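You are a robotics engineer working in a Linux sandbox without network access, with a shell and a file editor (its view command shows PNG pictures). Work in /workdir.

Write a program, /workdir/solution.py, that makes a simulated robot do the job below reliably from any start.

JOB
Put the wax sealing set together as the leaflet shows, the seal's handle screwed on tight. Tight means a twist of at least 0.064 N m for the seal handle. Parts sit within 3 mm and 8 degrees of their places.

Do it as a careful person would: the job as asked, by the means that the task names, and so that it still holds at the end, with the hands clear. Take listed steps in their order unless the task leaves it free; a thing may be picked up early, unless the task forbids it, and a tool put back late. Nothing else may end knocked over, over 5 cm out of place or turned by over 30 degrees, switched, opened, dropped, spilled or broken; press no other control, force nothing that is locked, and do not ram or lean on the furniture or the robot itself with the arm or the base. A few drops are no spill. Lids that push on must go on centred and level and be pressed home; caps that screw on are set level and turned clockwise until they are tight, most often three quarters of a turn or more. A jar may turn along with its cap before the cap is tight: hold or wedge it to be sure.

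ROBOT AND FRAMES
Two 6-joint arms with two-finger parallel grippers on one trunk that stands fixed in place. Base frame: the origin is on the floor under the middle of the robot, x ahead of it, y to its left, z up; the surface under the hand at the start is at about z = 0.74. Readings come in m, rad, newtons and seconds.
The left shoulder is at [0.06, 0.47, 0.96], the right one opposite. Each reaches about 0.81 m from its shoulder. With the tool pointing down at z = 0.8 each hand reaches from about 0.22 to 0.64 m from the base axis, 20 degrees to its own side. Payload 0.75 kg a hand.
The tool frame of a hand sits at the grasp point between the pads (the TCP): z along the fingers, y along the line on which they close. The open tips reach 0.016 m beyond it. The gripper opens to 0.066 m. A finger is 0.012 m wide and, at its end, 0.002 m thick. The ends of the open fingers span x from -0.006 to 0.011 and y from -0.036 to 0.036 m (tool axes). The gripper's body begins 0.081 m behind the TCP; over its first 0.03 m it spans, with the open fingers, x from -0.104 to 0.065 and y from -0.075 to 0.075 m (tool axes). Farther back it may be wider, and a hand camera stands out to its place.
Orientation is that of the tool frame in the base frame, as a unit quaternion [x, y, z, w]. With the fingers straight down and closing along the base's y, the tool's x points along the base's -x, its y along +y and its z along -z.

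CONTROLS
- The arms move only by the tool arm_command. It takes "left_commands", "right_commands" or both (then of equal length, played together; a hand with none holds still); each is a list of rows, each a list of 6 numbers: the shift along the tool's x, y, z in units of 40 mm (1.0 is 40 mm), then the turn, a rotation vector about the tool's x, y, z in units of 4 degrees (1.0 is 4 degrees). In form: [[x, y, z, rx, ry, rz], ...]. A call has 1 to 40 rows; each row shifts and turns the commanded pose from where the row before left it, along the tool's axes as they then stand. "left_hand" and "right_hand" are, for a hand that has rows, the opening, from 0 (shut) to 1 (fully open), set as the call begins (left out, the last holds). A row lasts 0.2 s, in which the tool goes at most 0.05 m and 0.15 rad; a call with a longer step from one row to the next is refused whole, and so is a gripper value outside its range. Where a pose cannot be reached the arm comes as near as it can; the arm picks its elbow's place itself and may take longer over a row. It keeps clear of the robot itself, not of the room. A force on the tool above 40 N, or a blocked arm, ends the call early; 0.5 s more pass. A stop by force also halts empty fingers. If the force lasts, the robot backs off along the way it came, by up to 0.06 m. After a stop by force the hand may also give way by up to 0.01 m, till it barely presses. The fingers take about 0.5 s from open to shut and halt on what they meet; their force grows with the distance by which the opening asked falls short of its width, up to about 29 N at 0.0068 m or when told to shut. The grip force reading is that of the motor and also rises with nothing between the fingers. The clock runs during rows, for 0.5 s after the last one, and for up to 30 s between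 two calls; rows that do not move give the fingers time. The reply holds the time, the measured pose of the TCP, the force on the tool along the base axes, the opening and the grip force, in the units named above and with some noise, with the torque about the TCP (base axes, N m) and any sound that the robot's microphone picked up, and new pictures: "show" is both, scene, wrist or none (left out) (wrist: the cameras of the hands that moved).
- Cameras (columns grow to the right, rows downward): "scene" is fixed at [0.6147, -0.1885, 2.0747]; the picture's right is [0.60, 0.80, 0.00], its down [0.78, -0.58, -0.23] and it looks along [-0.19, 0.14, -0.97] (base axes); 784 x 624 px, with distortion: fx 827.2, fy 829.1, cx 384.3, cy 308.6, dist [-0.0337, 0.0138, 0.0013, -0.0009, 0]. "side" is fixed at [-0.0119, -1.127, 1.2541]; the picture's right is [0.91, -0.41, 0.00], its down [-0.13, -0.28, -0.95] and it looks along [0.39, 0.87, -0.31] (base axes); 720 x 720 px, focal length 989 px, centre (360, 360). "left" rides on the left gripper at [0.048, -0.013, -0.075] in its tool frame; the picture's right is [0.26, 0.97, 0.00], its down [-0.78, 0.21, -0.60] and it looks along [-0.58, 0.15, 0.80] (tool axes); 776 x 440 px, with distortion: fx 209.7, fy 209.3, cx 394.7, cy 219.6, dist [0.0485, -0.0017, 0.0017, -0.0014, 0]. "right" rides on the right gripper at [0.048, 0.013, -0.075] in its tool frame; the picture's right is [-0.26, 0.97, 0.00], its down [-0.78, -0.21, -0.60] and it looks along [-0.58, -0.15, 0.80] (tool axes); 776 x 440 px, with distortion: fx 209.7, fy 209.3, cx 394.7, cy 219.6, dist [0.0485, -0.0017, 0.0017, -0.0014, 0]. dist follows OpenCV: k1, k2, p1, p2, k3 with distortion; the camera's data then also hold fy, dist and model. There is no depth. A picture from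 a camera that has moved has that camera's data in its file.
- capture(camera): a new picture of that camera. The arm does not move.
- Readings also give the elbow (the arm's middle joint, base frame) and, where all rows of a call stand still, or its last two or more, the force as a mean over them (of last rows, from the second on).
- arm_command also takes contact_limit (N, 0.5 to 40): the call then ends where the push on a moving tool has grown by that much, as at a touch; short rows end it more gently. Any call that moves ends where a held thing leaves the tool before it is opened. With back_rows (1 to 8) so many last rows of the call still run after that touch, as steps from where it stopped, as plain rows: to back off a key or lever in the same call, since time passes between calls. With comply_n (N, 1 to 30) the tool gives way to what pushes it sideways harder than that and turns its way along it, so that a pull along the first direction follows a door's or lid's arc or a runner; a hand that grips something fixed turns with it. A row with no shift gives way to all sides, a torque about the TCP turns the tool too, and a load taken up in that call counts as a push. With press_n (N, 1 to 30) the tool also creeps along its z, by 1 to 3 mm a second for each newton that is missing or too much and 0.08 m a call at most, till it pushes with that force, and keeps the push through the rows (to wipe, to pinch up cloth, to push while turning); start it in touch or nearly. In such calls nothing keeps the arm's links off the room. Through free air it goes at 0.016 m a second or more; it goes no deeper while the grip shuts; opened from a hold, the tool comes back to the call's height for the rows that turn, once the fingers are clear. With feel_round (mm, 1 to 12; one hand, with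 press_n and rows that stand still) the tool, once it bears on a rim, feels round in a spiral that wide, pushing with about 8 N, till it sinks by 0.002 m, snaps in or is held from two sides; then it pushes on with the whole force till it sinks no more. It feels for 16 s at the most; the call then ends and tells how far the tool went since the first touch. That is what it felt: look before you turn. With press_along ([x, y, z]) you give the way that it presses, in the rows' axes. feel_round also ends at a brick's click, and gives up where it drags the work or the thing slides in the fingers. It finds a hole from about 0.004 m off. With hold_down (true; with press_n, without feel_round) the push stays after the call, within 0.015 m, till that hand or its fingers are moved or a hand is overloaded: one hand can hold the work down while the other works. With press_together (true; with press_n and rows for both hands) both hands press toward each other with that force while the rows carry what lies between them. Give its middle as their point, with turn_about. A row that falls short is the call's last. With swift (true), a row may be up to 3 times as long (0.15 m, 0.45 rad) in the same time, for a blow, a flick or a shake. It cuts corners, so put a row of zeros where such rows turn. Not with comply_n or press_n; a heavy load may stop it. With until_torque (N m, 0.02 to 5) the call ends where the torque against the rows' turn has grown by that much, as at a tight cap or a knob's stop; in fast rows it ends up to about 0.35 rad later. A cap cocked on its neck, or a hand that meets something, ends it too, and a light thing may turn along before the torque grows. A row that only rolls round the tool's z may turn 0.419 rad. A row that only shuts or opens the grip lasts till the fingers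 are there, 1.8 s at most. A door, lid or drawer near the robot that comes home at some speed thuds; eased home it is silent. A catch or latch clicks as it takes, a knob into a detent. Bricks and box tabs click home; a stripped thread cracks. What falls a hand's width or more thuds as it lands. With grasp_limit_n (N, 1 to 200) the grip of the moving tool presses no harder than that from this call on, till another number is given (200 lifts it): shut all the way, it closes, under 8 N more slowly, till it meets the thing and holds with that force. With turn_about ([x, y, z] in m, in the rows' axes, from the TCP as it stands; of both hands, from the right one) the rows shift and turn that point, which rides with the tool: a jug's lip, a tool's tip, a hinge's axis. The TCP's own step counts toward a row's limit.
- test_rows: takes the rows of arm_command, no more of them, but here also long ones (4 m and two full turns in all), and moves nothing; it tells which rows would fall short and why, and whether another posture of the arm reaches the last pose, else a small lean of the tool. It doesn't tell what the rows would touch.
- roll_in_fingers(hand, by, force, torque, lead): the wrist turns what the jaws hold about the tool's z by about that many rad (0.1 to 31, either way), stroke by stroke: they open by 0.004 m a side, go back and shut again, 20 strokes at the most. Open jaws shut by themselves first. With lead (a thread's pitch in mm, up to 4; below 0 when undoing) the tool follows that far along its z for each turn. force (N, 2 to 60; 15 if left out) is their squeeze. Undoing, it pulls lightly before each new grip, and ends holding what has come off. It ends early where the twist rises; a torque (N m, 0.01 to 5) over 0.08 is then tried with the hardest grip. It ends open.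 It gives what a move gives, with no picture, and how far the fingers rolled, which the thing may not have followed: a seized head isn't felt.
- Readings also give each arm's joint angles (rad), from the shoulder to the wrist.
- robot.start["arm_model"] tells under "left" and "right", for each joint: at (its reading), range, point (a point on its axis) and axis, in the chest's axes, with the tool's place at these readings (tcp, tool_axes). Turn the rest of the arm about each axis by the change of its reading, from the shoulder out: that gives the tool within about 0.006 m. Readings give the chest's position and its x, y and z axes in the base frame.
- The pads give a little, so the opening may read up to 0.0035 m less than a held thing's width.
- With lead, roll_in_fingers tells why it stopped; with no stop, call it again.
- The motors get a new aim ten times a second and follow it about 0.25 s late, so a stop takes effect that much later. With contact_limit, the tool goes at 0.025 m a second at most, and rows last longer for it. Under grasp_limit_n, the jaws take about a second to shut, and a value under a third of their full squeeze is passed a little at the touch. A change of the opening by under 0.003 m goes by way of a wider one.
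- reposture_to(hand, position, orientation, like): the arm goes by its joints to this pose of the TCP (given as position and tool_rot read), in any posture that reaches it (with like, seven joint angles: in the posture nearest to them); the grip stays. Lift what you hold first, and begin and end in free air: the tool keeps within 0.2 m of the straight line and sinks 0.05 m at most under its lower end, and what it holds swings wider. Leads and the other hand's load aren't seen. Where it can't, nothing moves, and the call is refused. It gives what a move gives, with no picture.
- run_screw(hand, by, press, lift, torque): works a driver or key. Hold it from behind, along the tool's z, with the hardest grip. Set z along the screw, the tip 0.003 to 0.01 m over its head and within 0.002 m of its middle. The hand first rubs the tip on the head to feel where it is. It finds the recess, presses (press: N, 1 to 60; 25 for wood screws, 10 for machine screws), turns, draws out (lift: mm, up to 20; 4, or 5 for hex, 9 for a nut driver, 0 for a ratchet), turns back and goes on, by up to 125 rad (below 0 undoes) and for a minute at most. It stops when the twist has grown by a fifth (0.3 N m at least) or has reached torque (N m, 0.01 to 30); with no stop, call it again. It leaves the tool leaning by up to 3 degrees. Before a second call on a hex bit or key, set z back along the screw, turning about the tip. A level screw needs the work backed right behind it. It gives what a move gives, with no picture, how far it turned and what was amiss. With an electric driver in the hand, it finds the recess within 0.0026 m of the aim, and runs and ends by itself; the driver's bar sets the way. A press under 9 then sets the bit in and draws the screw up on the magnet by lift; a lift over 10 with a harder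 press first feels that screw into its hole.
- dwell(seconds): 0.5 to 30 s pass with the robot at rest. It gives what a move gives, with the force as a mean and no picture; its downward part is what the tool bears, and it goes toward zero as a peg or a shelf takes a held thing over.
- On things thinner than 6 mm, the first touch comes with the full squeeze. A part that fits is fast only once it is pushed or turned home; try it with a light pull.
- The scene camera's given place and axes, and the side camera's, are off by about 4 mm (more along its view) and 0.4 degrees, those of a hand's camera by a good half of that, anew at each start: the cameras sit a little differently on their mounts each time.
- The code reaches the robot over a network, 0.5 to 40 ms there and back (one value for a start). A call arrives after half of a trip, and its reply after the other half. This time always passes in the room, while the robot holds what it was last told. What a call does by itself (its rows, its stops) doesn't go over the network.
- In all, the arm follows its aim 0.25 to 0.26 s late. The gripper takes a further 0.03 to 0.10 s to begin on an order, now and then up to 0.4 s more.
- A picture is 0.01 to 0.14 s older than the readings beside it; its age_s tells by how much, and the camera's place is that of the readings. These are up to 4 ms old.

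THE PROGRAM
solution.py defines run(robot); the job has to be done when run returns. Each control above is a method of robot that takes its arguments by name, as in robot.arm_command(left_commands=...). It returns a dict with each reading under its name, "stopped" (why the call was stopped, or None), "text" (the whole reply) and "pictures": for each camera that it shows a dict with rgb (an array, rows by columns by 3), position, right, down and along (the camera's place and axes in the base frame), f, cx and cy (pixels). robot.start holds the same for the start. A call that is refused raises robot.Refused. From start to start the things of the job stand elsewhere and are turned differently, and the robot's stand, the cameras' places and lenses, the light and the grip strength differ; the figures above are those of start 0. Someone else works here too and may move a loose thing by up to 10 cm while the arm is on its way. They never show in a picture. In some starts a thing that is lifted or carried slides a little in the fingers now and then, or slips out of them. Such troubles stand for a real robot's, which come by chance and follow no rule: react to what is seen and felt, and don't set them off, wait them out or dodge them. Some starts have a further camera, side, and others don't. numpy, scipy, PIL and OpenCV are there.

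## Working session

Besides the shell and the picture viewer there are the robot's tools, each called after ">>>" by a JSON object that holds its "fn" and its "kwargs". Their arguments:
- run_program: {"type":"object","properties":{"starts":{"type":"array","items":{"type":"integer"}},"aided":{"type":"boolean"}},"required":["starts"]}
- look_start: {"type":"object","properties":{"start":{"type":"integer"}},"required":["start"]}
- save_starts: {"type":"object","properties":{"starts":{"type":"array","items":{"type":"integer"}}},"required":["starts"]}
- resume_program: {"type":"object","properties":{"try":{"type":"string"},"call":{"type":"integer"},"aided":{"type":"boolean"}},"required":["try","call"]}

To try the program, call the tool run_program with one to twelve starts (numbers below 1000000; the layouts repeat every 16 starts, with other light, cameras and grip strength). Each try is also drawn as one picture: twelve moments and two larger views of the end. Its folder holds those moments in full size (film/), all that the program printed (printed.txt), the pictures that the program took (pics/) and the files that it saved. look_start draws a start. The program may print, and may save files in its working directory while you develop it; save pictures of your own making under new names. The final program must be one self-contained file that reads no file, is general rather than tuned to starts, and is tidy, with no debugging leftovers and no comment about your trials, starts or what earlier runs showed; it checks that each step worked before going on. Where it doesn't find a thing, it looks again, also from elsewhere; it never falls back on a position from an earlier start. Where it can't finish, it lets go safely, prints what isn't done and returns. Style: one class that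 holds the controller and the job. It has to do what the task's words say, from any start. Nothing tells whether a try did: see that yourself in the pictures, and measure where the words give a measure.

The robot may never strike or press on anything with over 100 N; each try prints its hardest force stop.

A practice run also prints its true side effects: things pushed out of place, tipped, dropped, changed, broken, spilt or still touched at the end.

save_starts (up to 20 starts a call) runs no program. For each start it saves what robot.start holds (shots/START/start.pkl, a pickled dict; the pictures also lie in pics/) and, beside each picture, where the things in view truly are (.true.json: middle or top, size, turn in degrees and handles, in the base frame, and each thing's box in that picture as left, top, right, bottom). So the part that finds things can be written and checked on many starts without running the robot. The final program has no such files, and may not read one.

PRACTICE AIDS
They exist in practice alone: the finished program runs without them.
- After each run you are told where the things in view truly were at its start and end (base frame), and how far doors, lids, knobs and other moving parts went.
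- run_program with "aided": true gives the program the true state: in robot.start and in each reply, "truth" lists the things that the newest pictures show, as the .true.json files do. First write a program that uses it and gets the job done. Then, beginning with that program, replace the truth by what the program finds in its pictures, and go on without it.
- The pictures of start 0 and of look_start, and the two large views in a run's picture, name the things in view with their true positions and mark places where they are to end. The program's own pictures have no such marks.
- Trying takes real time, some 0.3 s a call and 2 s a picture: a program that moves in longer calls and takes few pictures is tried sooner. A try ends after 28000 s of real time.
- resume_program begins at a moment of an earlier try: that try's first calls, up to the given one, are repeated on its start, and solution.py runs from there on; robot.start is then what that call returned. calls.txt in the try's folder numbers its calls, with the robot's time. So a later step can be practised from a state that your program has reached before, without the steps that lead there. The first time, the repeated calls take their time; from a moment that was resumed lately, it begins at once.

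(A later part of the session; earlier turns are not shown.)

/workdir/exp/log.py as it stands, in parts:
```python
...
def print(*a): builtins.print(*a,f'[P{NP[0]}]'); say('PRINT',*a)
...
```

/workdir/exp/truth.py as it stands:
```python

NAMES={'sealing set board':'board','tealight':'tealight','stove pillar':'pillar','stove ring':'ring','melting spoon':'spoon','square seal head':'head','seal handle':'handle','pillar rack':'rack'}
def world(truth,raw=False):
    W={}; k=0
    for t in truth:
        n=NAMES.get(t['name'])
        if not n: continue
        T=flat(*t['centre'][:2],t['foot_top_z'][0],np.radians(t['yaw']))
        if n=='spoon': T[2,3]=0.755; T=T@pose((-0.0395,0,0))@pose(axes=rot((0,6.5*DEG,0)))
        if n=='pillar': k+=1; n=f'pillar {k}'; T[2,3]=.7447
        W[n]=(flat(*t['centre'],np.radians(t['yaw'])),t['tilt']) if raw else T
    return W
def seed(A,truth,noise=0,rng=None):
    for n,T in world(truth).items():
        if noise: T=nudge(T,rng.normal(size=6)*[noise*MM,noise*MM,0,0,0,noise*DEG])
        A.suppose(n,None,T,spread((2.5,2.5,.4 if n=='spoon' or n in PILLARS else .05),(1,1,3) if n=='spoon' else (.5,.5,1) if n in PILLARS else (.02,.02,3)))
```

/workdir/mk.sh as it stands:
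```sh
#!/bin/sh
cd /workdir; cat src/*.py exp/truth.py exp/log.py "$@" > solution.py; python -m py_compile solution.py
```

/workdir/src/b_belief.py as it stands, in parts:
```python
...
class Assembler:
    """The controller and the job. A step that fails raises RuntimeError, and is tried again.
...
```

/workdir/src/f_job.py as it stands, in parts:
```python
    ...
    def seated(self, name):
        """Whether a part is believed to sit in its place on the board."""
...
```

View /workdir/runs/056_start314/film.png

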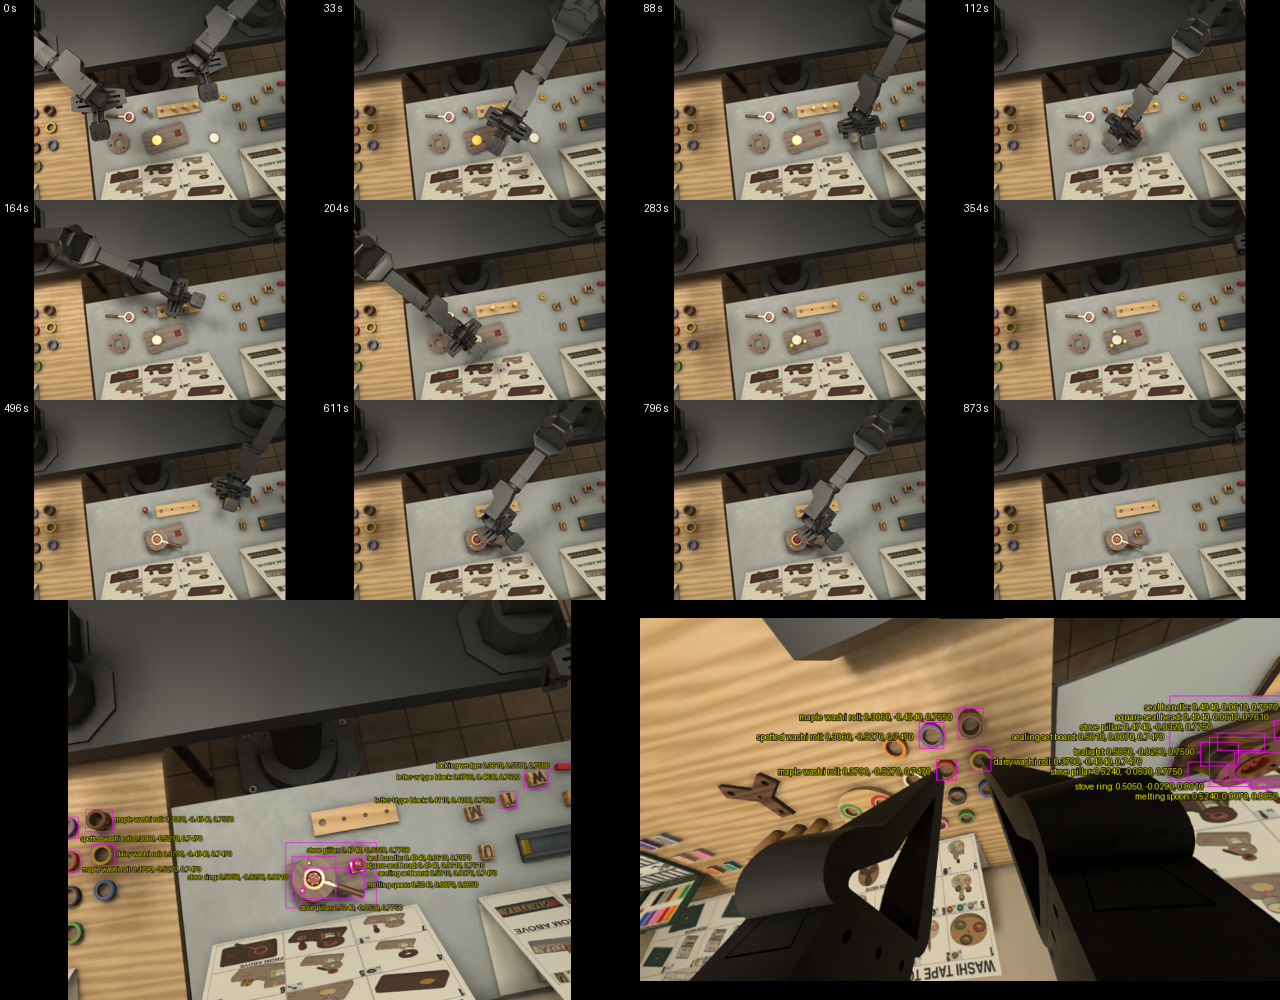

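```bash
cd /workdir; sed -n 38,43p runs/055_start314/calls.txt | cut -c1-120; cat > exp/one.py <<'E'

_adv=Assembler.advance
class Done(Exception): pass
def adv(s):
    if 'tealight' in s.local and 'board' in s.local and s.seated('tealight'): raise Done()
    _adv(s)
Assembler.advance=adv
_run1=run
def run(robot):
    try: _run1(robot)
    except Done: print('tealight seated')
E
./mk.sh exp/one.py
```

```text
38 131.6 s arm_command
39 140.2 s arm_command
40 143.9 s arm_command
41 145.0 s dwell
42 145.0 s capture
43 148.8 s arm_command
```

>>> {"fn": "resume_program", "kwargs": {"try": "055_start314", "call": 42}}

```text
start 314: the program crashed; ended at 145 s after 0 calls; force stops 0; side effects: none; picture: runs/057_start314/film.png
truly, at the start (base frame, m): sealing set board middle [0.501, 0.007, 0.747], turned 98.0 degrees; tealight middle [0.537, 0.204, 0.747], turned 133.0 degrees; stove pillar middle [0.394, 0.152, 0.773], turned -90.0 degrees; stove pillar middle [0.393, 0.106, 0.773], turned -90.0 degrees; stove pillar middle [0.393, 0.06, 0.773], turned -90.0 degrees; stove ring middle [0.49, -0.186, 0.745], turned -171.0 degrees; melting spoon middle [0.383, -0.164, 0.748], turned -103.0 degrees; square seal head middle [0.375, 0.282, 0.75], turned -27.0 degrees; seal handle middle [0.382, -0.055, 0.773], turned 41.0 degrees; pillar rack middle [0.393, 0.083, 0.746], turned -90.0 degrees; letter-m type block middle [0.426, 0.33, 0.752], turned -87.0 degrees; sealing set leaflet middle [0.688, -0.038, 0.873], turned -89.0 degrees; daisy washi roll middle [0.379, -0.454, 0.747], turned -90.0 degrees; maple washi roll middle [0.306, -0.454, 0.755], turned -90.0 degrees; letter-u type block middle [0.511, 0.335, 0.752], turned -94.0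 degrees; starry washi roll middle [0.452, -0.454, 0.747], turned -90.0 degrees
truly, at the end (base frame, m): sealing set board middle [0.501, 0.007, 0.747], turned 98.0 degrees; tealight middle [0.605, 0.255, 0.747], turned 134.0 degrees; stove pillar middle [0.394, 0.152, 0.773], turned -90.0 degrees; stove pillar middle [0.393, 0.106, 0.773], turned -90.0 degrees; stove pillar middle [0.393, 0.06, 0.773], turned -90.0 degrees; stove ring middle [0.49, -0.186, 0.745], turned -171.0 degrees; melting spoon middle [0.383, -0.164, 0.748], turned -103.0 degrees; square seal head middle [0.375, 0.282, 0.75], turned -27.0 degrees; seal handle middle [0.382, -0.055, 0.773], turned 41.0 degrees; letter-m type block middle [0.426, 0.33, 0.752], turned -87.0 degrees; letter-u type block middle [0.511, 0.335, 0.752], turned -94.0 degrees; letter-t type block middle [0.411, 0.41, 0.752], turned -85.0 degrees; maple washi roll middle [0.306, -0.454, 0.755], turned -90.0 degrees; spotted washi roll middle [0.306, -0.527, 0.747], turned -90.0 degrees; pillar rack middle [0.393, 0.083, 0.746], turned -90.0 degrees; daisy washi roll middle [0.379, -0.454, 0.747], turned -90.0 degrees
Traceback (most recent call last):
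  File "solution.py", line 1880, in run
    try: _run1(robot)
         ~~~~~^^^^^^^
  File "solution.py", line 1869, in run
    try: _run(robot)
         ~~~~^^^^^^^
  File "solution.py", line 1760, in run
    Assembler(robot).run()
    ~~~~~~~~~^^^^^^^
  File "solution.py", line 1856, in init
    def init(s,robot): _init(s,Spy(robot))
                       ~~~~~^^^^^^^^^^^^^^
  File "solution.py", line 731, in __init__
    self.suppose("scene", None, make_view(robot.start["pictures"]["scene"]).given, spread((4, 4, 7), 0.4))
                                          ~~~~~~~~~~~~~~~~~~~~~~~^^^^^^^^^
KeyError: 'scene'
```

```bash
cd /workdir; grep -n capture runs/055_start314/calls.txt | head -12; head -3 runs/055_start314/calls.txt; sed -n 60,200p exp/log.py | cut -c1-220 | tail -25
```

```text
4:4 14.2 s capture
8:8 37.3 s capture
11:11 41.7 s capture
17:17 63.8 s capture
20:20 67.4 s capture
26:26 89.5 s capture
30:30 101.0 s capture
36:36 121.4 s capture
42:42 145.0 s capture
45:45 149.8 s capture
51:51 170.0 s capture
54:54 175.1 s capture
1 6.8 s arm_command
2 13.2 s arm_command
3 14.2 s dwell
    _follow(s,hand,path,still,push,**k)
    if push:
        R=s.reply; T=forward(hand,s.joints[hand])[0]
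        say('s',mmdeg(gap(T@pose(PAD),forward(hand,path[-1])[0]@pose(PAD))),'Fz',R[hand+'_contact_force'][2],'Tz %.0f'%(np.array(R[hand+'_ft_torque'])@T[:3,2]*1e3),'w',R[hand+'_grip_width'])
def spot(s,view,top,name):
    r=_spot(s,view,top,name); say('spot',name,r and (s.parent[name],brief(s.where(name)))); return r
def plan(s,name,start,ends):
    r=_plan(s,name,start,ends)
    if DEPTH[0]<2: say('plan',name,short(r))
    return r
def init(s,robot): _init(s,Spy(robot))
def finish(s):
    _finish(s); pickle.dump(REC,open('log.pkl','wb')); pickle.dump(state_of(s),open('end.pkl','wb')); say('END',SIM[0],time.time()-T0)
Assembler.measure=measure; Assembler.accept=accept; Assembler.take_in=take_in; Assembler.send=send; Assembler.creep=creep; Assembler.spot=spot; Assembler.follow=follow; Assembler.plan=plan; Assembler.__init__=init; Assem
for n in 'take put sink settle screw plan_stopover plan_strokes survey fit stroke anchor recover align inspect set_down travel'.split(): traced(n)
_advance=Assembler.advance
def advance(s):
    if SIM[0]>CAP: s.finish(); raise SystemExit('time cap')
    if s.doubted: say('doubted',sorted(s.doubted))
    _advance(s)
Assembler.advance=advance
_run=run; CAP=1700
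def run(robot):
    try: _run(robot)
    except SystemExit: print('CAP')
```

>>> {"fn": "resume_program", "kwargs": {"try": "055_start314", "call": 30}}

```text
start 314: the program ran to its end; ended at 334 s after 110 calls; force stops 0; side effects: none; picture: runs/058_start314/film.png
truly, at the start (base frame, m): sealing set board middle [0.501, 0.007, 0.747], turned 98.0 degrees; tealight middle [0.537, 0.204, 0.747], turned 133.0 degrees; stove pillar middle [0.394, 0.152, 0.773], turned -90.0 degrees; stove pillar middle [0.393, 0.106, 0.773], turned -90.0 degrees; stove pillar middle [0.393, 0.06, 0.773], turned -90.0 degrees; stove ring middle [0.49, -0.186, 0.745], turned -171.0 degrees; melting spoon middle [0.383, -0.164, 0.748], turned -103.0 degrees; square seal head middle [0.375, 0.282, 0.75], turned -27.0 degrees; seal handle middle [0.382, -0.055, 0.773], turned 41.0 degrees; pillar rack middle [0.393, 0.083, 0.746], turned -90.0 degrees; letter-m type block middle [0.426, 0.33, 0.752], turned -87.0 degrees; sealing set leaflet middle [0.688, -0.038, 0.873], turned -89.0 degrees; daisy washi roll middle [0.379, -0.454, 0.747], turned -90.0 degrees; maple washi roll middle [0.306, -0.454, 0.755], turned -90.0 degrees; letter-u type block middle [0.511, 0.335, 0.752], turned -94.0 degrees; starry washi roll middle [0.452, -0.454, 0.747], turned -90.0 degrees
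truly, at the end (base frame, m): sealing set board middle [0.5, 0.008, 0.747], turned 98.0 degrees; tealight middle [0.505, -0.029, 0.759], turned 73.0 degrees; stove pillar middle [0.394, 0.152, 0.773], turned -90.0 degrees; stove pillar middle [0.393, 0.106, 0.773], turned -90.0 degrees; stove pillar middle [0.393, 0.06, 0.773], turned -90.0 degrees; stove ring middle [0.49, -0.186, 0.745], turned -171.0 degrees; melting spoon middle [0.383, -0.164, 0.748], turned -103.0 degrees; square seal head middle [0.375, 0.282, 0.75], turned -27.0 degrees; seal handle middle [0.382, -0.055, 0.773], turned 41.0 degrees; pillar rack middle [0.393, 0.083, 0.746], turned -90.0 degrees; sealing set leaflet middle [0.688, -0.038, 0.873], turned -89.0 degrees; maple washi roll middle [0.306, -0.454, 0.755], turned -90.0 degrees; spotted washi roll middle [0.306, -0.527, 0.747], turned -90.0 degrees; daisy washi roll middle [0.379, -0.454, 0.747], turned -90.0 degrees; maple washi roll middle [0.379, -0.527, 0.747], turned -90.0 degrees; striped washi roll middle [0.306, -0.6, 0.747], turned -90.0 degrees
tealight seated [P24]
```

```bash
cd /workdir; grep -n "spot tealight\|>take \|PRINT" runs/058_start314/log.txt | cut -c1-170; cat src/*.py > solution.py; python3 -m py_compile solution.py; cp solution.py old/solution_059.py; cp -r src old/src_059
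```

```text
7: spot tealight False
16: spot tealight False
20: spot tealight False
23: spot tealight False
27: spot tealight False
30: spot tealight False
34: spot tealight False
37: spot tealight False
41: spot tealight False
44: spot tealight False
48: spot tealight (None, '[598.1 259.1 740. ] ax[ 0. -0.] yaw0.0')
62: >take tealight cost=0.7774 hand=left grasp=[-4.3  1.1 25.7]/165/155 width=0.0375 end=15 turn=[0. 0. 0.]/0/0  #58 t270/161
105:PRINT tealight seated
```

>>> {"fn": "run_program", "kwargs": {"starts": [324,325,326,327,328,329,330,331,332,333,334,335]}}

```text
start 324: the program ran to its end; ended at 877 s after 700 calls; force stops 0; side effects: none; picture: runs/059_start324/film.png
truly, at the start (base frame, m): sealing set board middle [0.535, -0.053, 0.747], turned -90.0 degrees; tealight middle [0.525, 0.273, 0.747], turned -83.0 degrees; stove pillar middle [0.426, 0.162, 0.773], turned -96.0 degrees; stove pillar middle [0.42, 0.116, 0.773], turned -96.0 degrees; stove pillar middle [0.415, 0.07, 0.773], turned -96.0 degrees; stove ring middle [0.466, -0.229, 0.745], turned -19.0 degrees; melting spoon middle [0.352, -0.168, 0.748], turned -90.0 degrees; square seal head middle [0.554, -0.259, 0.75], turned 141.0 degrees; seal handle middle [0.345, 0.072, 0.773], turned 11.0 degrees; pillar rack middle [0.418, 0.093, 0.746], turned -96.0 degrees; letter-m type block middle [0.426, 0.33, 0.752], turned -87.0 degrees; letter-u type block middle [0.511, 0.335, 0.752], turned -94.0 degrees; letter-t type block middle [0.411, 0.41, 0.752], turned -85.0 degrees; maple washi roll middle [0.306, -0.454, 0.755], turned -90.0 degrees; daisy washi roll middle [0.379, -0.454, 0.747], turned -90.0 degrees; sealing set leaflet middle [0.696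, -0.053, 0.873], turned -90.0 degrees
truly, at the end (base frame, m): sealing set board middle [0.536, -0.053, 0.747], turned -91.0 degrees; tealight middle [0.537, -0.017, 0.759], turned -61.0 degrees; stove pillar middle [0.521, -0.043, 0.775], turned -16.0 degrees; stove pillar middle [0.522, 0.01, 0.775], turned -91.0 degrees; stove pillar middle [0.568, -0.017, 0.775], turned -105.0 degrees; stove ring middle [0.537, -0.016, 0.801], turned 29.0 degrees; melting spoon middle [0.512, -0.049, 0.805], turned -126.0 degrees; square seal head middle [0.535, -0.107, 0.761], turned 176.0 degrees; seal handle middle [0.535, -0.107, 0.797], turned -6.0 degrees; maple washi roll middle [0.306, -0.454, 0.755], turned -90.0 degrees; spotted washi roll middle [0.306, -0.527, 0.747], turned -90.0 degrees; letter-w type block middle [0.376, 0.483, 0.752], turned -86.0 degrees; daisy washi roll middle [0.379, -0.454, 0.747], turned -90.0 degrees; locking wedge middle [0.361, 0.55, 0.75], turned -10.0 degrees; maple washi roll middle [0.379, -0.527, 0.747], turned -90.0 degrees; letter-t type block middle [0.411, 0.41, 0.752], turned -85.0 degrees
The set is together and the handle is tight.

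start 325: the program ran to its end; ended at 866 s after 667 calls; force stops 0; side effects: none; picture: runs/059_start325/film.png
truly, at the start (base frame, m): sealing set board middle [0.491, -0.031, 0.747], turned -86.0 degrees; tealight middle [0.576, 0.254, 0.747], turned -122.0 degrees; stove pillar middle [0.376, 0.181, 0.773], turned -84.0 degrees; stove pillar middle [0.381, 0.135, 0.773], turned -84.0 degrees; stove pillar middle [0.386, 0.089, 0.773], turned -84.0 degrees; stove ring middle [0.462, -0.187, 0.745], turned 84.0 degrees; melting spoon middle [0.373, -0.113, 0.748], turned -84.0 degrees; square seal head middle [0.549, -0.277, 0.75], turned -51.0 degrees; seal handle middle [0.546, 0.112, 0.773], turned -148.0 degrees; pillar rack middle [0.383, 0.112, 0.746], turned -84.0 degrees; letter-m type block middle [0.426, 0.33, 0.752], turned -87.0 degrees; letter-u type block middle [0.511, 0.335, 0.752], turned -94.0 degrees; letter-t type block middle [0.411, 0.41, 0.752], turned -85.0 degrees; letter-w type block middle [0.376, 0.483, 0.752], turned -86.0 degrees
truly, at the end (base frame, m): sealing set board middle [0.493, -0.032, 0.747], turned -86.0 degrees; tealight middle [0.491, 0.004, 0.759], turned -163.0 degrees; stove pillar middle [0.477, -0.024, 0.775], turned -70.0 degrees; stove pillar middle [0.522, 0.006, 0.775], turned -40.0 degrees; stove pillar middle [0.473, 0.03, 0.775], turned -71.0 degrees; stove ring middle [0.491, 0.004, 0.801], turned 155.0 degrees; melting spoon middle [0.471, -0.031, 0.805], turned -121.0 degrees; square seal head middle [0.497, -0.085, 0.761], turned 1.0 degrees; seal handle middle [0.497, -0.085, 0.797], turned 180.0 degrees; maple washi roll middle [0.306, -0.454, 0.755], turned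 -90.0 degrees; spotted washi roll middle [0.306, -0.527, 0.747], turned -90.0 degrees; letter-w type block middle [0.376, 0.483, 0.752], turned -86.0 degrees; daisy washi roll middle [0.379, -0.454, 0.747], turned -90.0 degrees; locking wedge middle [0.361, 0.55, 0.75], turned -10.0 degrees; maple washi roll middle [0.379, -0.527, 0.747], turned -90.0 degrees; letter-t type block middle [0.411, 0.41, 0.752], turned -85.0 degrees
The set is together and the handle is tight.

start 326: the program ran to its end; ended at 945 s after 746 calls; force stops 0; side effects: none; picture: runs/059_start326/film.png
truly, at the start (base frame, m): sealing set board middle [0.524, -0.127, 0.747], turned -81.0 degrees; tealight middle [0.548, 0.113, 0.747], turned 115.0 degrees; stove pillar middle [0.403, -0.026, 0.773], turned -87.0 degrees; stove pillar middle [0.406, -0.072, 0.773], turned -87.0 degrees; stove pillar middle [0.408, -0.118, 0.773], turned -87.0 degrees; stove ring middle [0.46, -0.293, 0.745], turned -10.0 degrees; melting spoon middle [0.358, -0.285, 0.748], turned -102.0 degrees; square seal head middle [0.427, 0.136, 0.75], turned -174.0 degrees; seal handle middle [0.538, 0.014, 0.773], turned 79.0 degrees; letter-m type block middle [0.426, 0.23, 0.752], turned -87.0 degrees; starry washi roll middle [0.452, -0.554, 0.747], turned -90.0 degrees; daisy washi roll middle [0.379, -0.554, 0.747], turned -90.0 degrees; pillar rack middle [0.407, -0.095, 0.746], turned -87.0 degrees; letter-u type block middle [0.511, 0.235, 0.752], turned -94.0 degrees; letter-t type block middle [0.411, 0.31, 0.752], turned -85.0 degrees; maple washi roll middle [0.306, -0.554, 0.755], turned -90.0 degrees
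truly, at the end (base frame, m): sealing set board middle [0.523, -0.13, 0.747], turned -82.0 degrees; tealight middle [0.518, -0.095, 0.759], turned 92.0 degrees; stove pillar middle [0.499, -0.07, 0.775], turned -96.0 degrees; stove pillar middle [0.549, -0.09, 0.775], turned -97.0 degrees; stove pillar middle [0.507, -0.123, 0.775], turned -97.0 degrees; stove ring middle [0.519, -0.094, 0.801], turned 39.0 degrees; melting spoon middle [0.501, -0.131, 0.805], turned -117.0 degrees; square seal head middle [0.531, -0.184, 0.761], turned -85.0 degrees; seal handle middle [0.531, -0.184, 0.797], turned 91.0 degrees; locking wedge middle [0.361, 0.45, 0.75], turned -10.0 degrees; maple washi roll middle [0.306, -0.554, 0.755], turned -90.0 degrees; letter-w type block middle [0.376, 0.383, 0.752], turned -86.0 degrees; letter-v type block middle [0.431, 0.445, 0.752], turned -95.0 degrees; daisy washi roll middle [0.379, -0.554, 0.747], turned -90.0 degrees; spotted washi roll middle [0.306, -0.627, 0.747], turned -90.0 degrees; letter-t type block middle [0.411, 0.31, 0.752], turned -85.0 degrees
The set is together and the handle is tight.

start 327: the program ran to its end; ended at 982 s after 789 calls; force stops 0; side effects: none; picture: runs/059_start327/film.png
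truly, at the start (base frame, m): sealing set board middle [0.52, 0.003, 0.747], turned -90.0 degrees; tealight middle [0.489, 0.216, 0.747], turned 53.0 degrees; stove pillar middle [0.403, 0.176, 0.773], turned -92.0 degrees; stove pillar middle [0.401, 0.13, 0.773], turned -92.0 degrees; stove pillar middle [0.399, 0.084, 0.773], turned -92.0 degrees; stove ring middle [0.491, -0.225, 0.745], turned -129.0 degrees; melting spoon middle [0.351, -0.201, 0.748], turned -96.0 degrees; square seal head middle [0.368, -0.07, 0.75], turned 110.0 degrees; seal handle middle [0.424, 0.275, 0.773], turned -82.0 degrees; letter-m type block middle [0.426, 0.33, 0.752], turned -87.0 degrees; letter-u type block middle [0.511, 0.335, 0.752], turned -94.0 degrees; letter-t type block middle [0.411, 0.41, 0.752], turned -85.0 degrees; pillar rack middle [0.4, 0.107, 0.746], turned -92.0 degrees; letter-w type block middle [0.376, 0.483, 0.752], turned -86.0 degrees; type holder middle [0.516, 0.505, 0.753], turned -90.0 degrees; letter-v type block middle [0.431, 0.545, 0.752], turned -95.0 degrees
truly, at the end (base frame, m): sealing set board middle [0.526, -0.001, 0.747], turned -95.0 degrees; tealight middle [0.528, 0.034, 0.759], turned 12.0 degrees; stove pillar middle [0.515, 0.063, 0.775], turned -108.0 degrees; stove pillar middle [0.511, 0.009, 0.775], turned -97.0 degrees; stove pillar middle [0.559, 0.032, 0.775], turned -78.0 degrees; stove ring middle [0.528, 0.034, 0.801], turned 145.0 degrees; melting spoon middle [0.504, 0.005, 0.805], turned -129.0 degrees; square seal head middle [0.521, -0.055, 0.761], turned 172.0 degrees; seal handle middle [0.521, -0.055, 0.797], turned -141.0 degrees; maple washi roll middle [0.306, -0.454, 0.755], turned -90.0 degrees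; spotted washi roll middle [0.306, -0.527, 0.747], turned -90.0 degrees; daisy washi roll middle [0.379, -0.454, 0.747], turned -90.0 degrees; letter-w type block middle [0.376, 0.483, 0.752], turned -86.0 degrees; locking wedge middle [0.361, 0.55, 0.75], turned -10.0 degrees; maple washi roll middle [0.379, -0.527, 0.747], turned -90.0 degrees; striped washi roll middle [0.306, -0.6, 0.747], turned -90.0 degrees
Step failed: not where it should be: tealight
The set is together and the handle is tight.

start 328: the program ran to its end; ended at 889 s after 692 calls; force stops 0; side effects: none; picture: runs/059_start328/film.png
truly, at the start (base frame, m): sealing set board middle [0.49, -0.105, 0.747], turned -106.0 degrees; tealight middle [0.484, 0.145, 0.747], turned 52.0 degrees; stove pillar middle [0.347, 0.055, 0.773], turned -83.0 degrees; stove pillar middle [0.352, 0.01, 0.773], turned -83.0 degrees; stove pillar middle [0.358, -0.036, 0.773], turned -83.0 degrees; stove ring middle [0.481, -0.27, 0.745], turned 0.0 degrees; melting spoon middle [0.377, -0.218, 0.748], turned -98.0 degrees; square seal head middle [0.4, 0.122, 0.75], turned -52.0 degrees; seal handle middle [0.546, 0.116, 0.773], turned 60.0 degrees; letter-m type block middle [0.426, 0.28, 0.752], turned -87.0 degrees; pillar rack middle [0.355, -0.013, 0.746], turned -83.0 degrees; letter-u type block middle [0.511, 0.285, 0.752], turned -94.0 degrees; letter-t type block middle [0.411, 0.36, 0.752], turned -85.0 degrees; letter-w type block middle [0.376, 0.433, 0.752], turned -86.0 degrees; sealing set leaflet middle [0.69, -0.091, 0.873], turned -93.0 degrees; type holder middle [0.516, 0.455, 0.753], turned -90.0 degrees
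truly, at the end (base frame, m): sealing set board middle [0.492, -0.104, 0.747], turned -106.0 degrees; tealight middle [0.501, -0.07, 0.759], turned -37.0 degrees; stove pillar middle [0.532, -0.078, 0.775], turned -103.0 degrees; stove pillar middle [0.494, -0.039, 0.775], turned -104.0 degrees; stove pillar middle [0.48, -0.091, 0.775], turned -90.0 degrees; stove ring middle [0.502, -0.069, 0.801], turned 14.0 degrees; melting spoon middle [0.471, -0.094, 0.805], turned -141.0 degrees; square seal head middle [0.478, -0.156, 0.761], turned -19.0 degrees; seal handle middle [0.478, -0.156, 0.797], turned 40.0 degrees; maple washi roll middle [0.306, -0.504, 0.755], turned -90.0 degrees; locking wedge middle [0.361, 0.5, 0.75], turned -10.0 degrees; letter-w type block middle [0.376, 0.433, 0.752], turned -86.0 degrees; daisy washi roll middle [0.379, -0.504, 0.747], turned -90.0 degrees; spotted washi roll middle [0.306, -0.577, 0.747], turned -90.0 degrees; letter-v type block middle [0.431, 0.495, 0.752], turned -95.0 degrees; maple washi roll middle [0.379, -0.577, 0.747], turned -90.0 degrees
The set is together and the handle is tight.

start 329: the program ran to its end; ended at 964 s after 720 calls; force stops 0; side effects: none; picture: runs/059_start329/film.png
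truly, at the start (base frame, m): sealing set board middle [0.542, 0.114, 0.747], turned 96.0 degrees; tealight middle [0.557, 0.313, 0.747], turned -15.0 degrees; stove pillar middle [0.431, 0.219, 0.773], turned -94.0 degrees; stove pillar middle [0.428, 0.173, 0.773], turned -94.0 degrees; stove pillar middle [0.425, 0.127, 0.773], turned -94.0 degrees; stove ring middle [0.579, -0.068, 0.745], turned -12.0 degrees; melting spoon middle [0.398, -0.093, 0.748], turned -94.0 degrees; square seal head middle [0.496, -0.085, 0.75], turned 76.0 degrees; seal handle middle [0.46, -0.017, 0.773], turned 81.0 degrees; pillar rack middle [0.426, 0.15, 0.746], turned -94.0 degrees; letter-m type block middle [0.476, 0.38, 0.752], turned -87.0 degrees; letter-u type block middle [0.561, 0.385, 0.752], turned -94.0 degrees; letter-t type block middle [0.461, 0.46, 0.752], turned -85.0 degrees; maple washi roll middle [0.356, -0.404, 0.755], turned -90.0 degrees; daisy washi roll middle [0.429, -0.404, 0.747], turned -90.0 degrees; letter-w type block middle [0.426, 0.533, 0.752], turned -86.0 degrees
truly, at the end (base frame, m): sealing set board middle [0.545, 0.111, 0.747], turned 95.0 degrees; tealight middle [0.548, 0.074, 0.759], turned -83.0 degrees; stove pillar middle [0.565, 0.049, 0.775], turned -51.0 degrees; stove pillar middle [0.517, 0.072, 0.775], turned -100.0 degrees; stove pillar middle [0.561, 0.103, 0.775], turned -86.0 degrees; stove ring middle [0.548, 0.075, 0.801], turned -26.0 degrees; melting spoon middle [0.567, 0.11, 0.805], turned 60.0 degrees; square seal head middle [0.541, 0.165, 0.761], turned 2.0 degrees; seal handle middle [0.541, 0.165, 0.797], turned 83.0 degrees; maple washi roll middle [0.356, -0.404, 0.755], turned -90.0 degrees; spotted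 washi roll middle [0.356, -0.477, 0.747], turned -90.0 degrees; striped washi roll middle [0.356, -0.55, 0.747], turned -90.0 degrees; letter-w type block middle [0.426, 0.533, 0.752], turned -86.0 degrees; maple washi roll middle [0.429, -0.477, 0.747], turned -90.0 degrees; letter-t type block middle [0.461, 0.46, 0.752], turned -85.0 degrees; daisy washi roll middle [0.429, -0.404, 0.747], turned -90.0 degrees
The set is together and the handle is tight.

start 330: the program ran to its end; ended at 842 s after 661 calls; force stops 0; side effects: none; picture: runs/059_start330/film.png
truly, at the start (base frame, m): sealing set board middle [0.501, 0.007, 0.747], turned 98.0 degrees; tealight middle [0.537, 0.204, 0.747], turned 133.0 degrees; stove pillar middle [0.394, 0.152, 0.773], turned -90.0 degrees; stove pillar middle [0.393, 0.106, 0.773], turned -90.0 degrees; stove pillar middle [0.393, 0.06, 0.773], turned -90.0 degrees; stove ring middle [0.49, -0.186, 0.745], turned -171.0 degrees; melting spoon middle [0.383, -0.164, 0.748], turned -103.0 degrees; square seal head middle [0.375, 0.282, 0.75], turned -27.0 degrees; seal handle middle [0.382, -0.055, 0.773], turned 41.0 degrees; pillar rack middle [0.393, 0.083, 0.746], turned -90.0 degrees; daisy washi roll middle [0.379, -0.454, 0.747], turned -90.0 degrees; maple washi roll middle [0.306, -0.454, 0.755], turned -90.0 degrees; starry washi roll middle [0.452, -0.454, 0.747], turned -90.0 degrees; sealing set leaflet middle [0.688, -0.038, 0.873], turned -89.0 degrees; letter-m type block middle [0.426, 0.33, 0.752], turned -87.0 degrees; letter-u type block middle [0.511, 0.335, 0.752], turned -94.0 degrees
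truly, at the end (base frame, m): sealing set board middle [0.502, 0.008, 0.747], turned 97.0 degrees; tealight middle [0.507, -0.028, 0.759], turned 78.0 degrees; stove pillar middle [0.476, -0.031, 0.775], turned -128.0 degrees; stove pillar middle [0.526, -0.053, 0.775], turned -113.0 degrees; stove pillar middle [0.519, 0.001, 0.775], turned -98.0 degrees; stove ring middle [0.507, -0.028, 0.801], turned -143.0 degrees; melting spoon middle [0.524, 0.006, 0.805], turned 63.0 degrees; square seal head middle [0.495, 0.062, 0.761], turned 4.0 degrees; seal handle middle [0.495, 0.062, 0.797], turned 52.0 degrees; maple washi roll middle [0.306, -0.454, 0.755], turned -90.0 degrees; letter-w type block middle [0.376, 0.483, 0.752], turned -86.0 degrees; spotted washi roll middle [0.306, -0.527, 0.747], turned -90.0 degrees; locking wedge middle [0.361, 0.55, 0.75], turned -10.0 degrees; daisy washi roll middle [0.379, -0.454, 0.747], turned -90.0 degrees; letter-t type block middle [0.411, 0.41, 0.752], turned -85.0 degrees; maple washi roll middle [0.379, -0.527, 0.747], turned -90.0 degrees
The set is together and the handle is tight.

start 331: the program ran to its end; ended at 1076 s after 742 calls; force stops 0; side effects: none; picture: runs/059_start331/film.png
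truly, at the start (base frame, m): sealing set board middle [0.513, -0.009, 0.747], turned 93.0 degrees; tealight middle [0.559, 0.192, 0.747], turned -72.0 degrees; stove pillar middle [0.408, 0.151, 0.773], turned -92.0 degrees; stove pillar middle [0.406, 0.105, 0.773], turned -92.0 degrees; stove pillar middle [0.404, 0.059, 0.773], turned -92.0 degrees; stove ring middle [0.527, -0.19, 0.745], turned 112.0 degrees; melting spoon middle [0.377, -0.16, 0.748], turned -115.0 degrees; square seal head middle [0.409, -0.257, 0.75], turned 169.0 degrees; seal handle middle [0.34, 0.039, 0.773], turned -110.0 degrees; pillar rack middle [0.405, 0.082, 0.746], turned -92.0 degrees; letter-m type block middle [0.426, 0.33, 0.752], turned -87.0 degrees; letter-u type block middle [0.511, 0.335, 0.752], turned -94.0 degrees; letter-t type block middle [0.411, 0.41, 0.752], turned -85.0 degrees; letter-w type block middle [0.376, 0.483, 0.752], turned -86.0 degrees; sealing set leaflet middle [0.697, -0.043, 0.873], turned -90.0 degrees; type holder middle [0.516, 0.505, 0.753], turned -90.0 degrees
truly, at the end (base frame, m): sealing set board middle [0.515, -0.009, 0.747], turned 93.0 degrees; tealight middle [0.517, -0.045, 0.759], turned -129.0 degrees; stove pillar middle [0.486, -0.047, 0.775], turned -71.0 degrees; stove pillar middle [0.531, -0.017, 0.775], turned -102.0 degrees; stove pillar middle [0.534, -0.071, 0.775], turned -101.0 degrees; stove ring middle [0.517, -0.045, 0.801], turned 94.0 degrees; melting spoon middle [0.536, -0.012, 0.805], turned 58.0 degrees; square seal head middle [0.512, 0.045, 0.761], turned -90.0 degrees; seal handle middle [0.512, 0.045, 0.797], turned -100.0 degrees; maple washi roll middle [0.306, -0.454, 0.755], turned -90.0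 degrees; spotted washi roll middle [0.306, -0.527, 0.747], turned -90.0 degrees; letter-w type block middle [0.376, 0.483, 0.752], turned -86.0 degrees; daisy washi roll middle [0.379, -0.454, 0.747], turned -90.0 degrees; locking wedge middle [0.361, 0.55, 0.75], turned -10.0 degrees; maple washi roll middle [0.379, -0.527, 0.747], turned -90.0 degrees; striped washi roll middle [0.306, -0.6, 0.747], turned -90.0 degrees
Step failed: not where it should be: tealight
The set is together and the handle is tight.

start 332: the program ran to its end; ended at 1033 s after 781 calls; force stops 0; side effects: none; picture: runs/059_start332/film.png
truly, at the start (base frame, m): sealing set board middle [0.551, 0.059, 0.747], turned -107.0 degrees; tealight middle [0.527, 0.223, 0.747], turned -20.0 degrees; stove pillar middle [0.418, 0.155, 0.773], turned -90.0 degrees; stove pillar middle [0.418, 0.109, 0.773], turned -90.0 degrees; stove pillar middle [0.418, 0.063, 0.773], turned -90.0 degrees; stove ring middle [0.558, -0.23, 0.745], turned 9.0 degrees; melting spoon middle [0.436, -0.14, 0.748], turned -71.0 degrees; square seal head middle [0.419, 0.23, 0.75], turned -89.0 degrees; seal handle middle [0.461, 0.234, 0.773], turned -4.0 degrees; pillar rack middle [0.418, 0.086, 0.746], turned -90.0 degrees; letter-m type block middle [0.476, 0.33, 0.752], turned -87.0 degrees; letter-t type block middle [0.461, 0.41, 0.752], turned -85.0 degrees; letter-u type block middle [0.561, 0.335, 0.752], turned -94.0 degrees; letter-w type block middle [0.426, 0.483, 0.752], turned -86.0 degrees; maple washi roll middle [0.356, -0.454, 0.755], turned -90.0 degrees; daisy washi roll middle [0.429, -0.454, 0.747], turned -90.0 degrees
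truly, at the end (base frame, m): sealing set board middle [0.55, 0.061, 0.747], turned -109.0 degrees; tealight middle [0.562, 0.094, 0.759], turned -19.0 degrees; stove pillar middle [0.538, 0.075, 0.775], turned -79.0 degrees; stove pillar middle [0.556, 0.126, 0.775], turned -79.0 degrees; stove pillar middle [0.592, 0.084, 0.775], turned -64.0 degrees; stove ring middle [0.563, 0.095, 0.801], turned 131.0 degrees; melting spoon middle [0.53, 0.072, 0.805], turned -144.0 degrees; square seal head middle [0.533, 0.01, 0.761], turned -112.0 degrees; seal handle middle [0.533, 0.01, 0.797], turned 41.0 degrees; maple washi roll middle [0.356, -0.454, 0.755], turned -90.0 degrees; spotted washi roll middle [0.356, -0.527, 0.747], turned -90.0 degrees; daisy washi roll middle [0.429, -0.454, 0.747], turned -90.0 degrees; striped washi roll middle [0.356, -0.6, 0.747], turned -90.0 degrees; letter-w type block middle [0.426, 0.483, 0.752], turned -86.0 degrees; locking wedge middle [0.411, 0.55, 0.75], turned -10.0 degrees; maple washi roll middle [0.429, -0.527, 0.747], turned -90.0 degrees
The set is together and the handle is tight.

start 333: the program ran to its end; ended at 1010 s after 789 calls; force stops 0; side effects: none; picture: runs/059_start333/film.png
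truly, at the start (base frame, m): sealing set board middle [0.583, 0.018, 0.747], turned -90.0 degrees; tealight middle [0.544, 0.156, 0.747], turned -156.0 degrees; stove pillar middle [0.452, 0.159, 0.773], turned -106.0 degrees; stove pillar middle [0.44, 0.115, 0.773], turned -106.0 degrees; stove pillar middle [0.427, 0.071, 0.773], turned -106.0 degrees; stove ring middle [0.551, -0.151, 0.745], turned -92.0 degrees; melting spoon middle [0.46, -0.162, 0.748], turned -85.0 degrees; square seal head middle [0.49, -0.054, 0.75], turned -76.0 degrees; seal handle middle [0.493, 0.268, 0.773], turned -172.0 degrees; pillar rack middle [0.433, 0.093, 0.746], turned -106.0 degrees; letter-m type block middle [0.476, 0.38, 0.752], turned -87.0 degrees; letter-t type block middle [0.461, 0.46, 0.752], turned -85.0 degrees; maple washi roll middle [0.356, -0.404, 0.755], turned -90.0 degrees; letter-u type block middle [0.561, 0.385, 0.752], turned -94.0 degrees; daisy washi roll middle [0.429, -0.404, 0.747], turned -90.0 degrees; letter-w type block middle [0.426, 0.533, 0.752], turned -86.0 degrees
truly, at the end (base frame, m): sealing set board middle [0.586, 0.014, 0.747], turned -96.0 degrees; tealight middle [0.59, 0.05, 0.759], turned -173.0 degrees; stove pillar middle [0.578, 0.078, 0.775], turned -108.0 degrees; stove pillar middle [0.572, 0.025, 0.775], turned -80.0 degrees; stove pillar middle [0.621, 0.047, 0.775], turned -139.0 degrees; stove ring middle [0.59, 0.05, 0.801], turned -96.0 degrees; melting spoon middle [0.564, 0.019, 0.805], turned -130.0 degrees; square seal head middle [0.58, -0.04, 0.761], turned -99.0 degrees; seal handle middle [0.58, -0.04, 0.797], turned 143.0 degrees; maple washi roll middle [0.356, -0.404, 0.755], turned -90.0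 degrees; spotted washi roll middle [0.356, -0.477, 0.747], turned -90.0 degrees; striped washi roll middle [0.356, -0.55, 0.747], turned -90.0 degrees; letter-w type block middle [0.426, 0.533, 0.752], turned -86.0 degrees; maple washi roll middle [0.429, -0.477, 0.747], turned -90.0 degrees; daisy washi roll middle [0.429, -0.404, 0.747], turned -90.0 degrees; letter-t type block middle [0.461, 0.46, 0.752], turned -85.0 degrees
The set is together and the handle is tight.

start 334: the program ran to its end; ended at 1385 s after 675 calls; force stops 0; side effects: none; picture: runs/059_start334/film.png
truly, at the start (base frame, m): sealing set board middle [0.568, -0.005, 0.747], turned -94.0 degrees; tealight middle [0.593, 0.194, 0.747], turned -37.0 degrees; stove pillar middle [0.449, 0.151, 0.773], turned -88.0 degrees; stove pillar middle [0.451, 0.105, 0.773], turned -88.0 degrees; stove pillar middle [0.452, 0.059, 0.773], turned -88.0 degrees; stove ring middle [0.552, -0.214, 0.745], turned 89.0 degrees; melting spoon middle [0.448, -0.135, 0.748], turned -73.0 degrees; square seal head middle [0.371, -0.073, 0.75], turned -51.0 degrees; seal handle middle [0.4, 0.248, 0.773], turned 70.0 degrees; pillar rack middle [0.451, 0.082, 0.746], turned -88.0 degrees; letter-m type block middle [0.476, 0.33, 0.752], turned -87.0 degrees; letter-t type block middle [0.461, 0.41, 0.752], turned -85.0 degrees; letter-u type block middle [0.561, 0.335, 0.752], turned -94.0 degrees; letter-w type block middle [0.426, 0.483, 0.752], turned -86.0 degrees; sealing set leaflet middle [0.745, -0.025, 0.873], turned -90.0 degrees; maple washi roll middle [0.356, -0.454, 0.755], turned -90.0 degrees
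truly, at the end (base frame, m): sealing set board middle [0.567, -0.004, 0.747], turned -93.0 degrees; tealight middle [0.568, 0.033, 0.759], turned -23.0 degrees; stove pillar middle [0.552, 0.006, 0.775], turned -36.0 degrees; stove pillar middle [0.539, 0.036, 0.761], turned -30.0 degrees; stove pillar middle [0.6, 0.03, 0.775], turned -13.0 degrees; stove ring middle [0.568, 0.033, 0.795], turned 26.0 degrees; melting spoon middle [0.448, -0.135, 0.748], turned -73.0 degrees; square seal head middle [0.371, -0.073, 0.75], turned -51.0 degrees; seal handle middle [0.4, 0.248, 0.773], turned 70.0 degrees; maple washi roll middle [0.356, -0.454, 0.755], turned -90.0 degrees; spotted washi roll middle [0.356, -0.527, 0.747], turned -90.0 degrees; letter-w type block middle [0.426, 0.483, 0.752], turned -86.0 degrees; daisy washi roll middle [0.429, -0.454, 0.747], turned -90.0 degrees; locking wedge middle [0.411, 0.55, 0.75], turned -10.0 degrees; striped washi roll middle [0.356, -0.6, 0.747], turned -90.0 degrees; maple washi roll middle [0.429, -0.527, 0.747], turned -90.0 degrees
Step failed: not where it should be: ring
Step failed: cannot find: ring
Step failed: cannot find: ring
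Step failed: cannot find: ring
Step failed: cannot find: ring
Not done: ring, spoon, head, handle, tightening the handle

start 335: the program ran to its end; ended at 1228 s after 876 calls; force stops 0; side effects: none; picture: runs/059_start335/film.png
truly, at the start (base frame, m): sealing set board middle [0.506, -0.06, 0.747], turned -84.0 degrees; tealight middle [0.505, 0.115, 0.747], turned -136.0 degrees; stove pillar middle [0.367, 0.095, 0.773], turned -78.0 degrees; stove pillar middle [0.376, 0.05, 0.773], turned -78.0 degrees; stove pillar middle [0.386, 0.005, 0.773], turned -78.0 degrees; stove ring middle [0.517, -0.236, 0.745], turned -168.0 degrees; melting spoon middle [0.356, -0.201, 0.748], turned -97.0 degrees; square seal head middle [0.571, 0.228, 0.75], turned -52.0 degrees; seal handle middle [0.418, -0.235, 0.773], turned 20.0 degrees; pillar rack middle [0.381, 0.027, 0.746], turned -78.0 degrees; daisy washi roll middle [0.379, -0.454, 0.747], turned -90.0 degrees; maple washi roll middle [0.306, -0.454, 0.755], turned -90.0 degrees; starry washi roll middle [0.452, -0.454, 0.747], turned -90.0 degrees; letter-m type block middle [0.426, 0.33, 0.752], turned -87.0 degrees; maple washi roll middle [0.379, -0.527, 0.747], turned -90.0 degrees; starry washi roll middle [0.452, -0.527, 0.747], turned -90.0 degrees
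truly, at the end (base frame, m): sealing set board middle [0.504, -0.059, 0.747], turned -83.0 degrees; tealight middle [0.5, -0.023, 0.759], turned -148.0 degrees; stove pillar middle [0.488, -0.052, 0.775], turned -69.0 degrees; stove pillar middle [0.481, 0.002, 0.775], turned -30.0 degrees; stove pillar middle [0.531, -0.019, 0.775], turned -93.0 degrees; stove ring middle [0.5, -0.023, 0.801], turned 156.0 degrees; melting spoon middle [0.481, -0.057, 0.805], turned -118.0 degrees; square seal head middle [0.511, -0.112, 0.761], turned -86.0 degrees; seal handle middle [0.511, -0.112, 0.797], turned 20.0 degrees; maple washi roll middle [0.306, -0.454, 0.755], turned -90.0 degrees; letter-w type block middle [0.376, 0.483, 0.752], turned -86.0 degrees; spotted washi roll middle [0.306, -0.527, 0.747], turned -90.0 degrees; locking wedge middle [0.361, 0.55, 0.75], turned -10.0 degrees; daisy washi roll middle [0.379, -0.454, 0.747], turned -90.0 degrees; letter-t type block middle [0.411, 0.41, 0.752], turned -85.0 degrees; maple washi roll middle [0.379, -0.527, 0.747], turned -90.0 degrees
The set is together and the handle is tight.
```

```bash
cd /workdir; ls runs/059_start334/pics/*.png | sed 's/.*\///' | head -70 | tr '\n' ' '; grep capture runs/059_start334/calls.txt | head -66 | awk '{printf "%s@%s ",$1,$2}'; grep -n "UNDER\|COVER" src/*.py
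```

```text
000_left.png 000_right.png 000_scene.png 000_side.png 006_scene.png 011_left.png 015_left.png 023_right.png 027_right.png 035_left.png 039_left.png 042_left.png 052_left.png 059_left.png 062_left.png 066_left.png 078_left.png 083_left.png 089_left.png 093_left.png 096_left.png 102_left.png 108_left.png 111_left.png 115_left.png 126_left.png 132_left.png 135_left.png 139_left.png 142_left.png 150_left.png 155_left.png 158_left.png 166_left.png 177_left.png 182_left.png 186_left.png 189_left.png 192_left.png 205_left.png 210_left.png 214_left.png 220_left.png 231_left.png 237_left.png 247_right.png 250_right.png 253_right.png 258_right.png 264_right.png 267_right.png 277_right.png 293_right.png 296_right.png 299_right.png 309_right.png 329_right.png 332_right.png 336_right.png 346_right.png 375_right.png 378_right.png 381_right.png 386_right.png 404_right.png 407_right.png 410_right.png 421_right.png 436_right.png 441_right.png 4@14.3 8@37.2 11@40.7 17@63.3 20@66.9 26@90.4 29@92.9 32@95.3 41@103.3 46@110.6 49@113.1 53@115.9 63@123.1 68@128.7 73@137.4 76@139.9 79@142.9 84@147.9 89@156.1 92@158.7 96@161.4 106@168.8 111@174.5 114@180.3 117@182.9 120@186.1 127@192.9 132@200.1 135@202.8 142@207.9 152@215.3 157@221.9 160@227.4 163@229.9 166@233.0 178@243.3 183@251.8 186@254.5 192@258.8 203@266.8 208@273.0 216@299.2 219@301.8 222@304.1 227@309.1 232@318.8 235@321.5 245@328.7 260@339.7 263@342.2 266@344.7 275@351.2 295@366.2 298@368.8 301@371.6 311@378.9 339@400.1 342@402.8 345@405.3 350@408.8 367@421.4 370@424.2 373@426.6 383@433.9 398@444.9 403@450.1 src/a_geo.py:377:UNDER = {"ring": PILLARS, "handle": ("head",)}
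src/a_geo.py:378:COVER = {**dict.fromkeys(("tealight", *PILLARS), "ring"), "head": "handle"}
src/e_hand.py:124:                for other in UNDER.get(name, ())]
src/f_job.py:139:        unseen = {name for name in self.doubted if self.seated(name) and not (name in COVER and self.seated(COVER[name]))}
```

View /workdir/runs/059_start334/film.png

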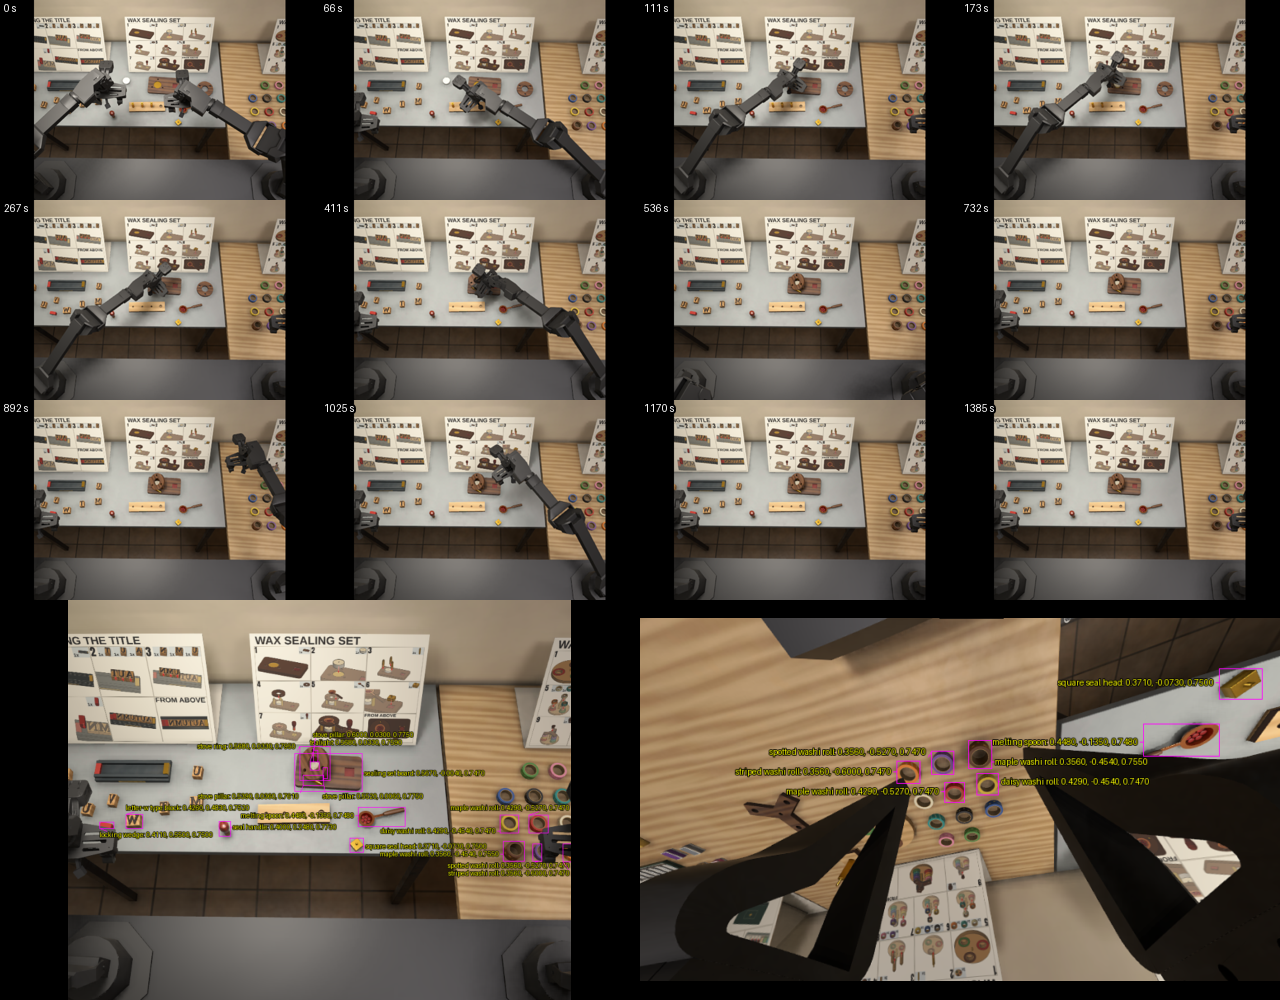

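```bash
cd /workdir; python3 - <<'E'
import cv2,numpy as np,glob
names=[237,258,267,277,293,309,329,336,346,375,381,386,404,421,436,441]
ims=[]
for n in names:
    f=glob.glob(f'runs/059_start334/pics/{n}_*.png')[0]
    im=cv2.imread(f)[::-1,::-1]
    im=im[150:440,220:560].copy()
    im=cv2.resize(im,None,fx=1.15,fy=1.15,interpolation=cv2.INTER_CUBIC)
    cv2.putText(im,str(n),(4,18),0,.6,(0,255,255),2); ims.append(im)
cv2.imwrite('v334.png',np.vstack([np.hstack(ims[i:i+4]) for i in range(0,16,4)]))
E
```

```text
(no output)
```

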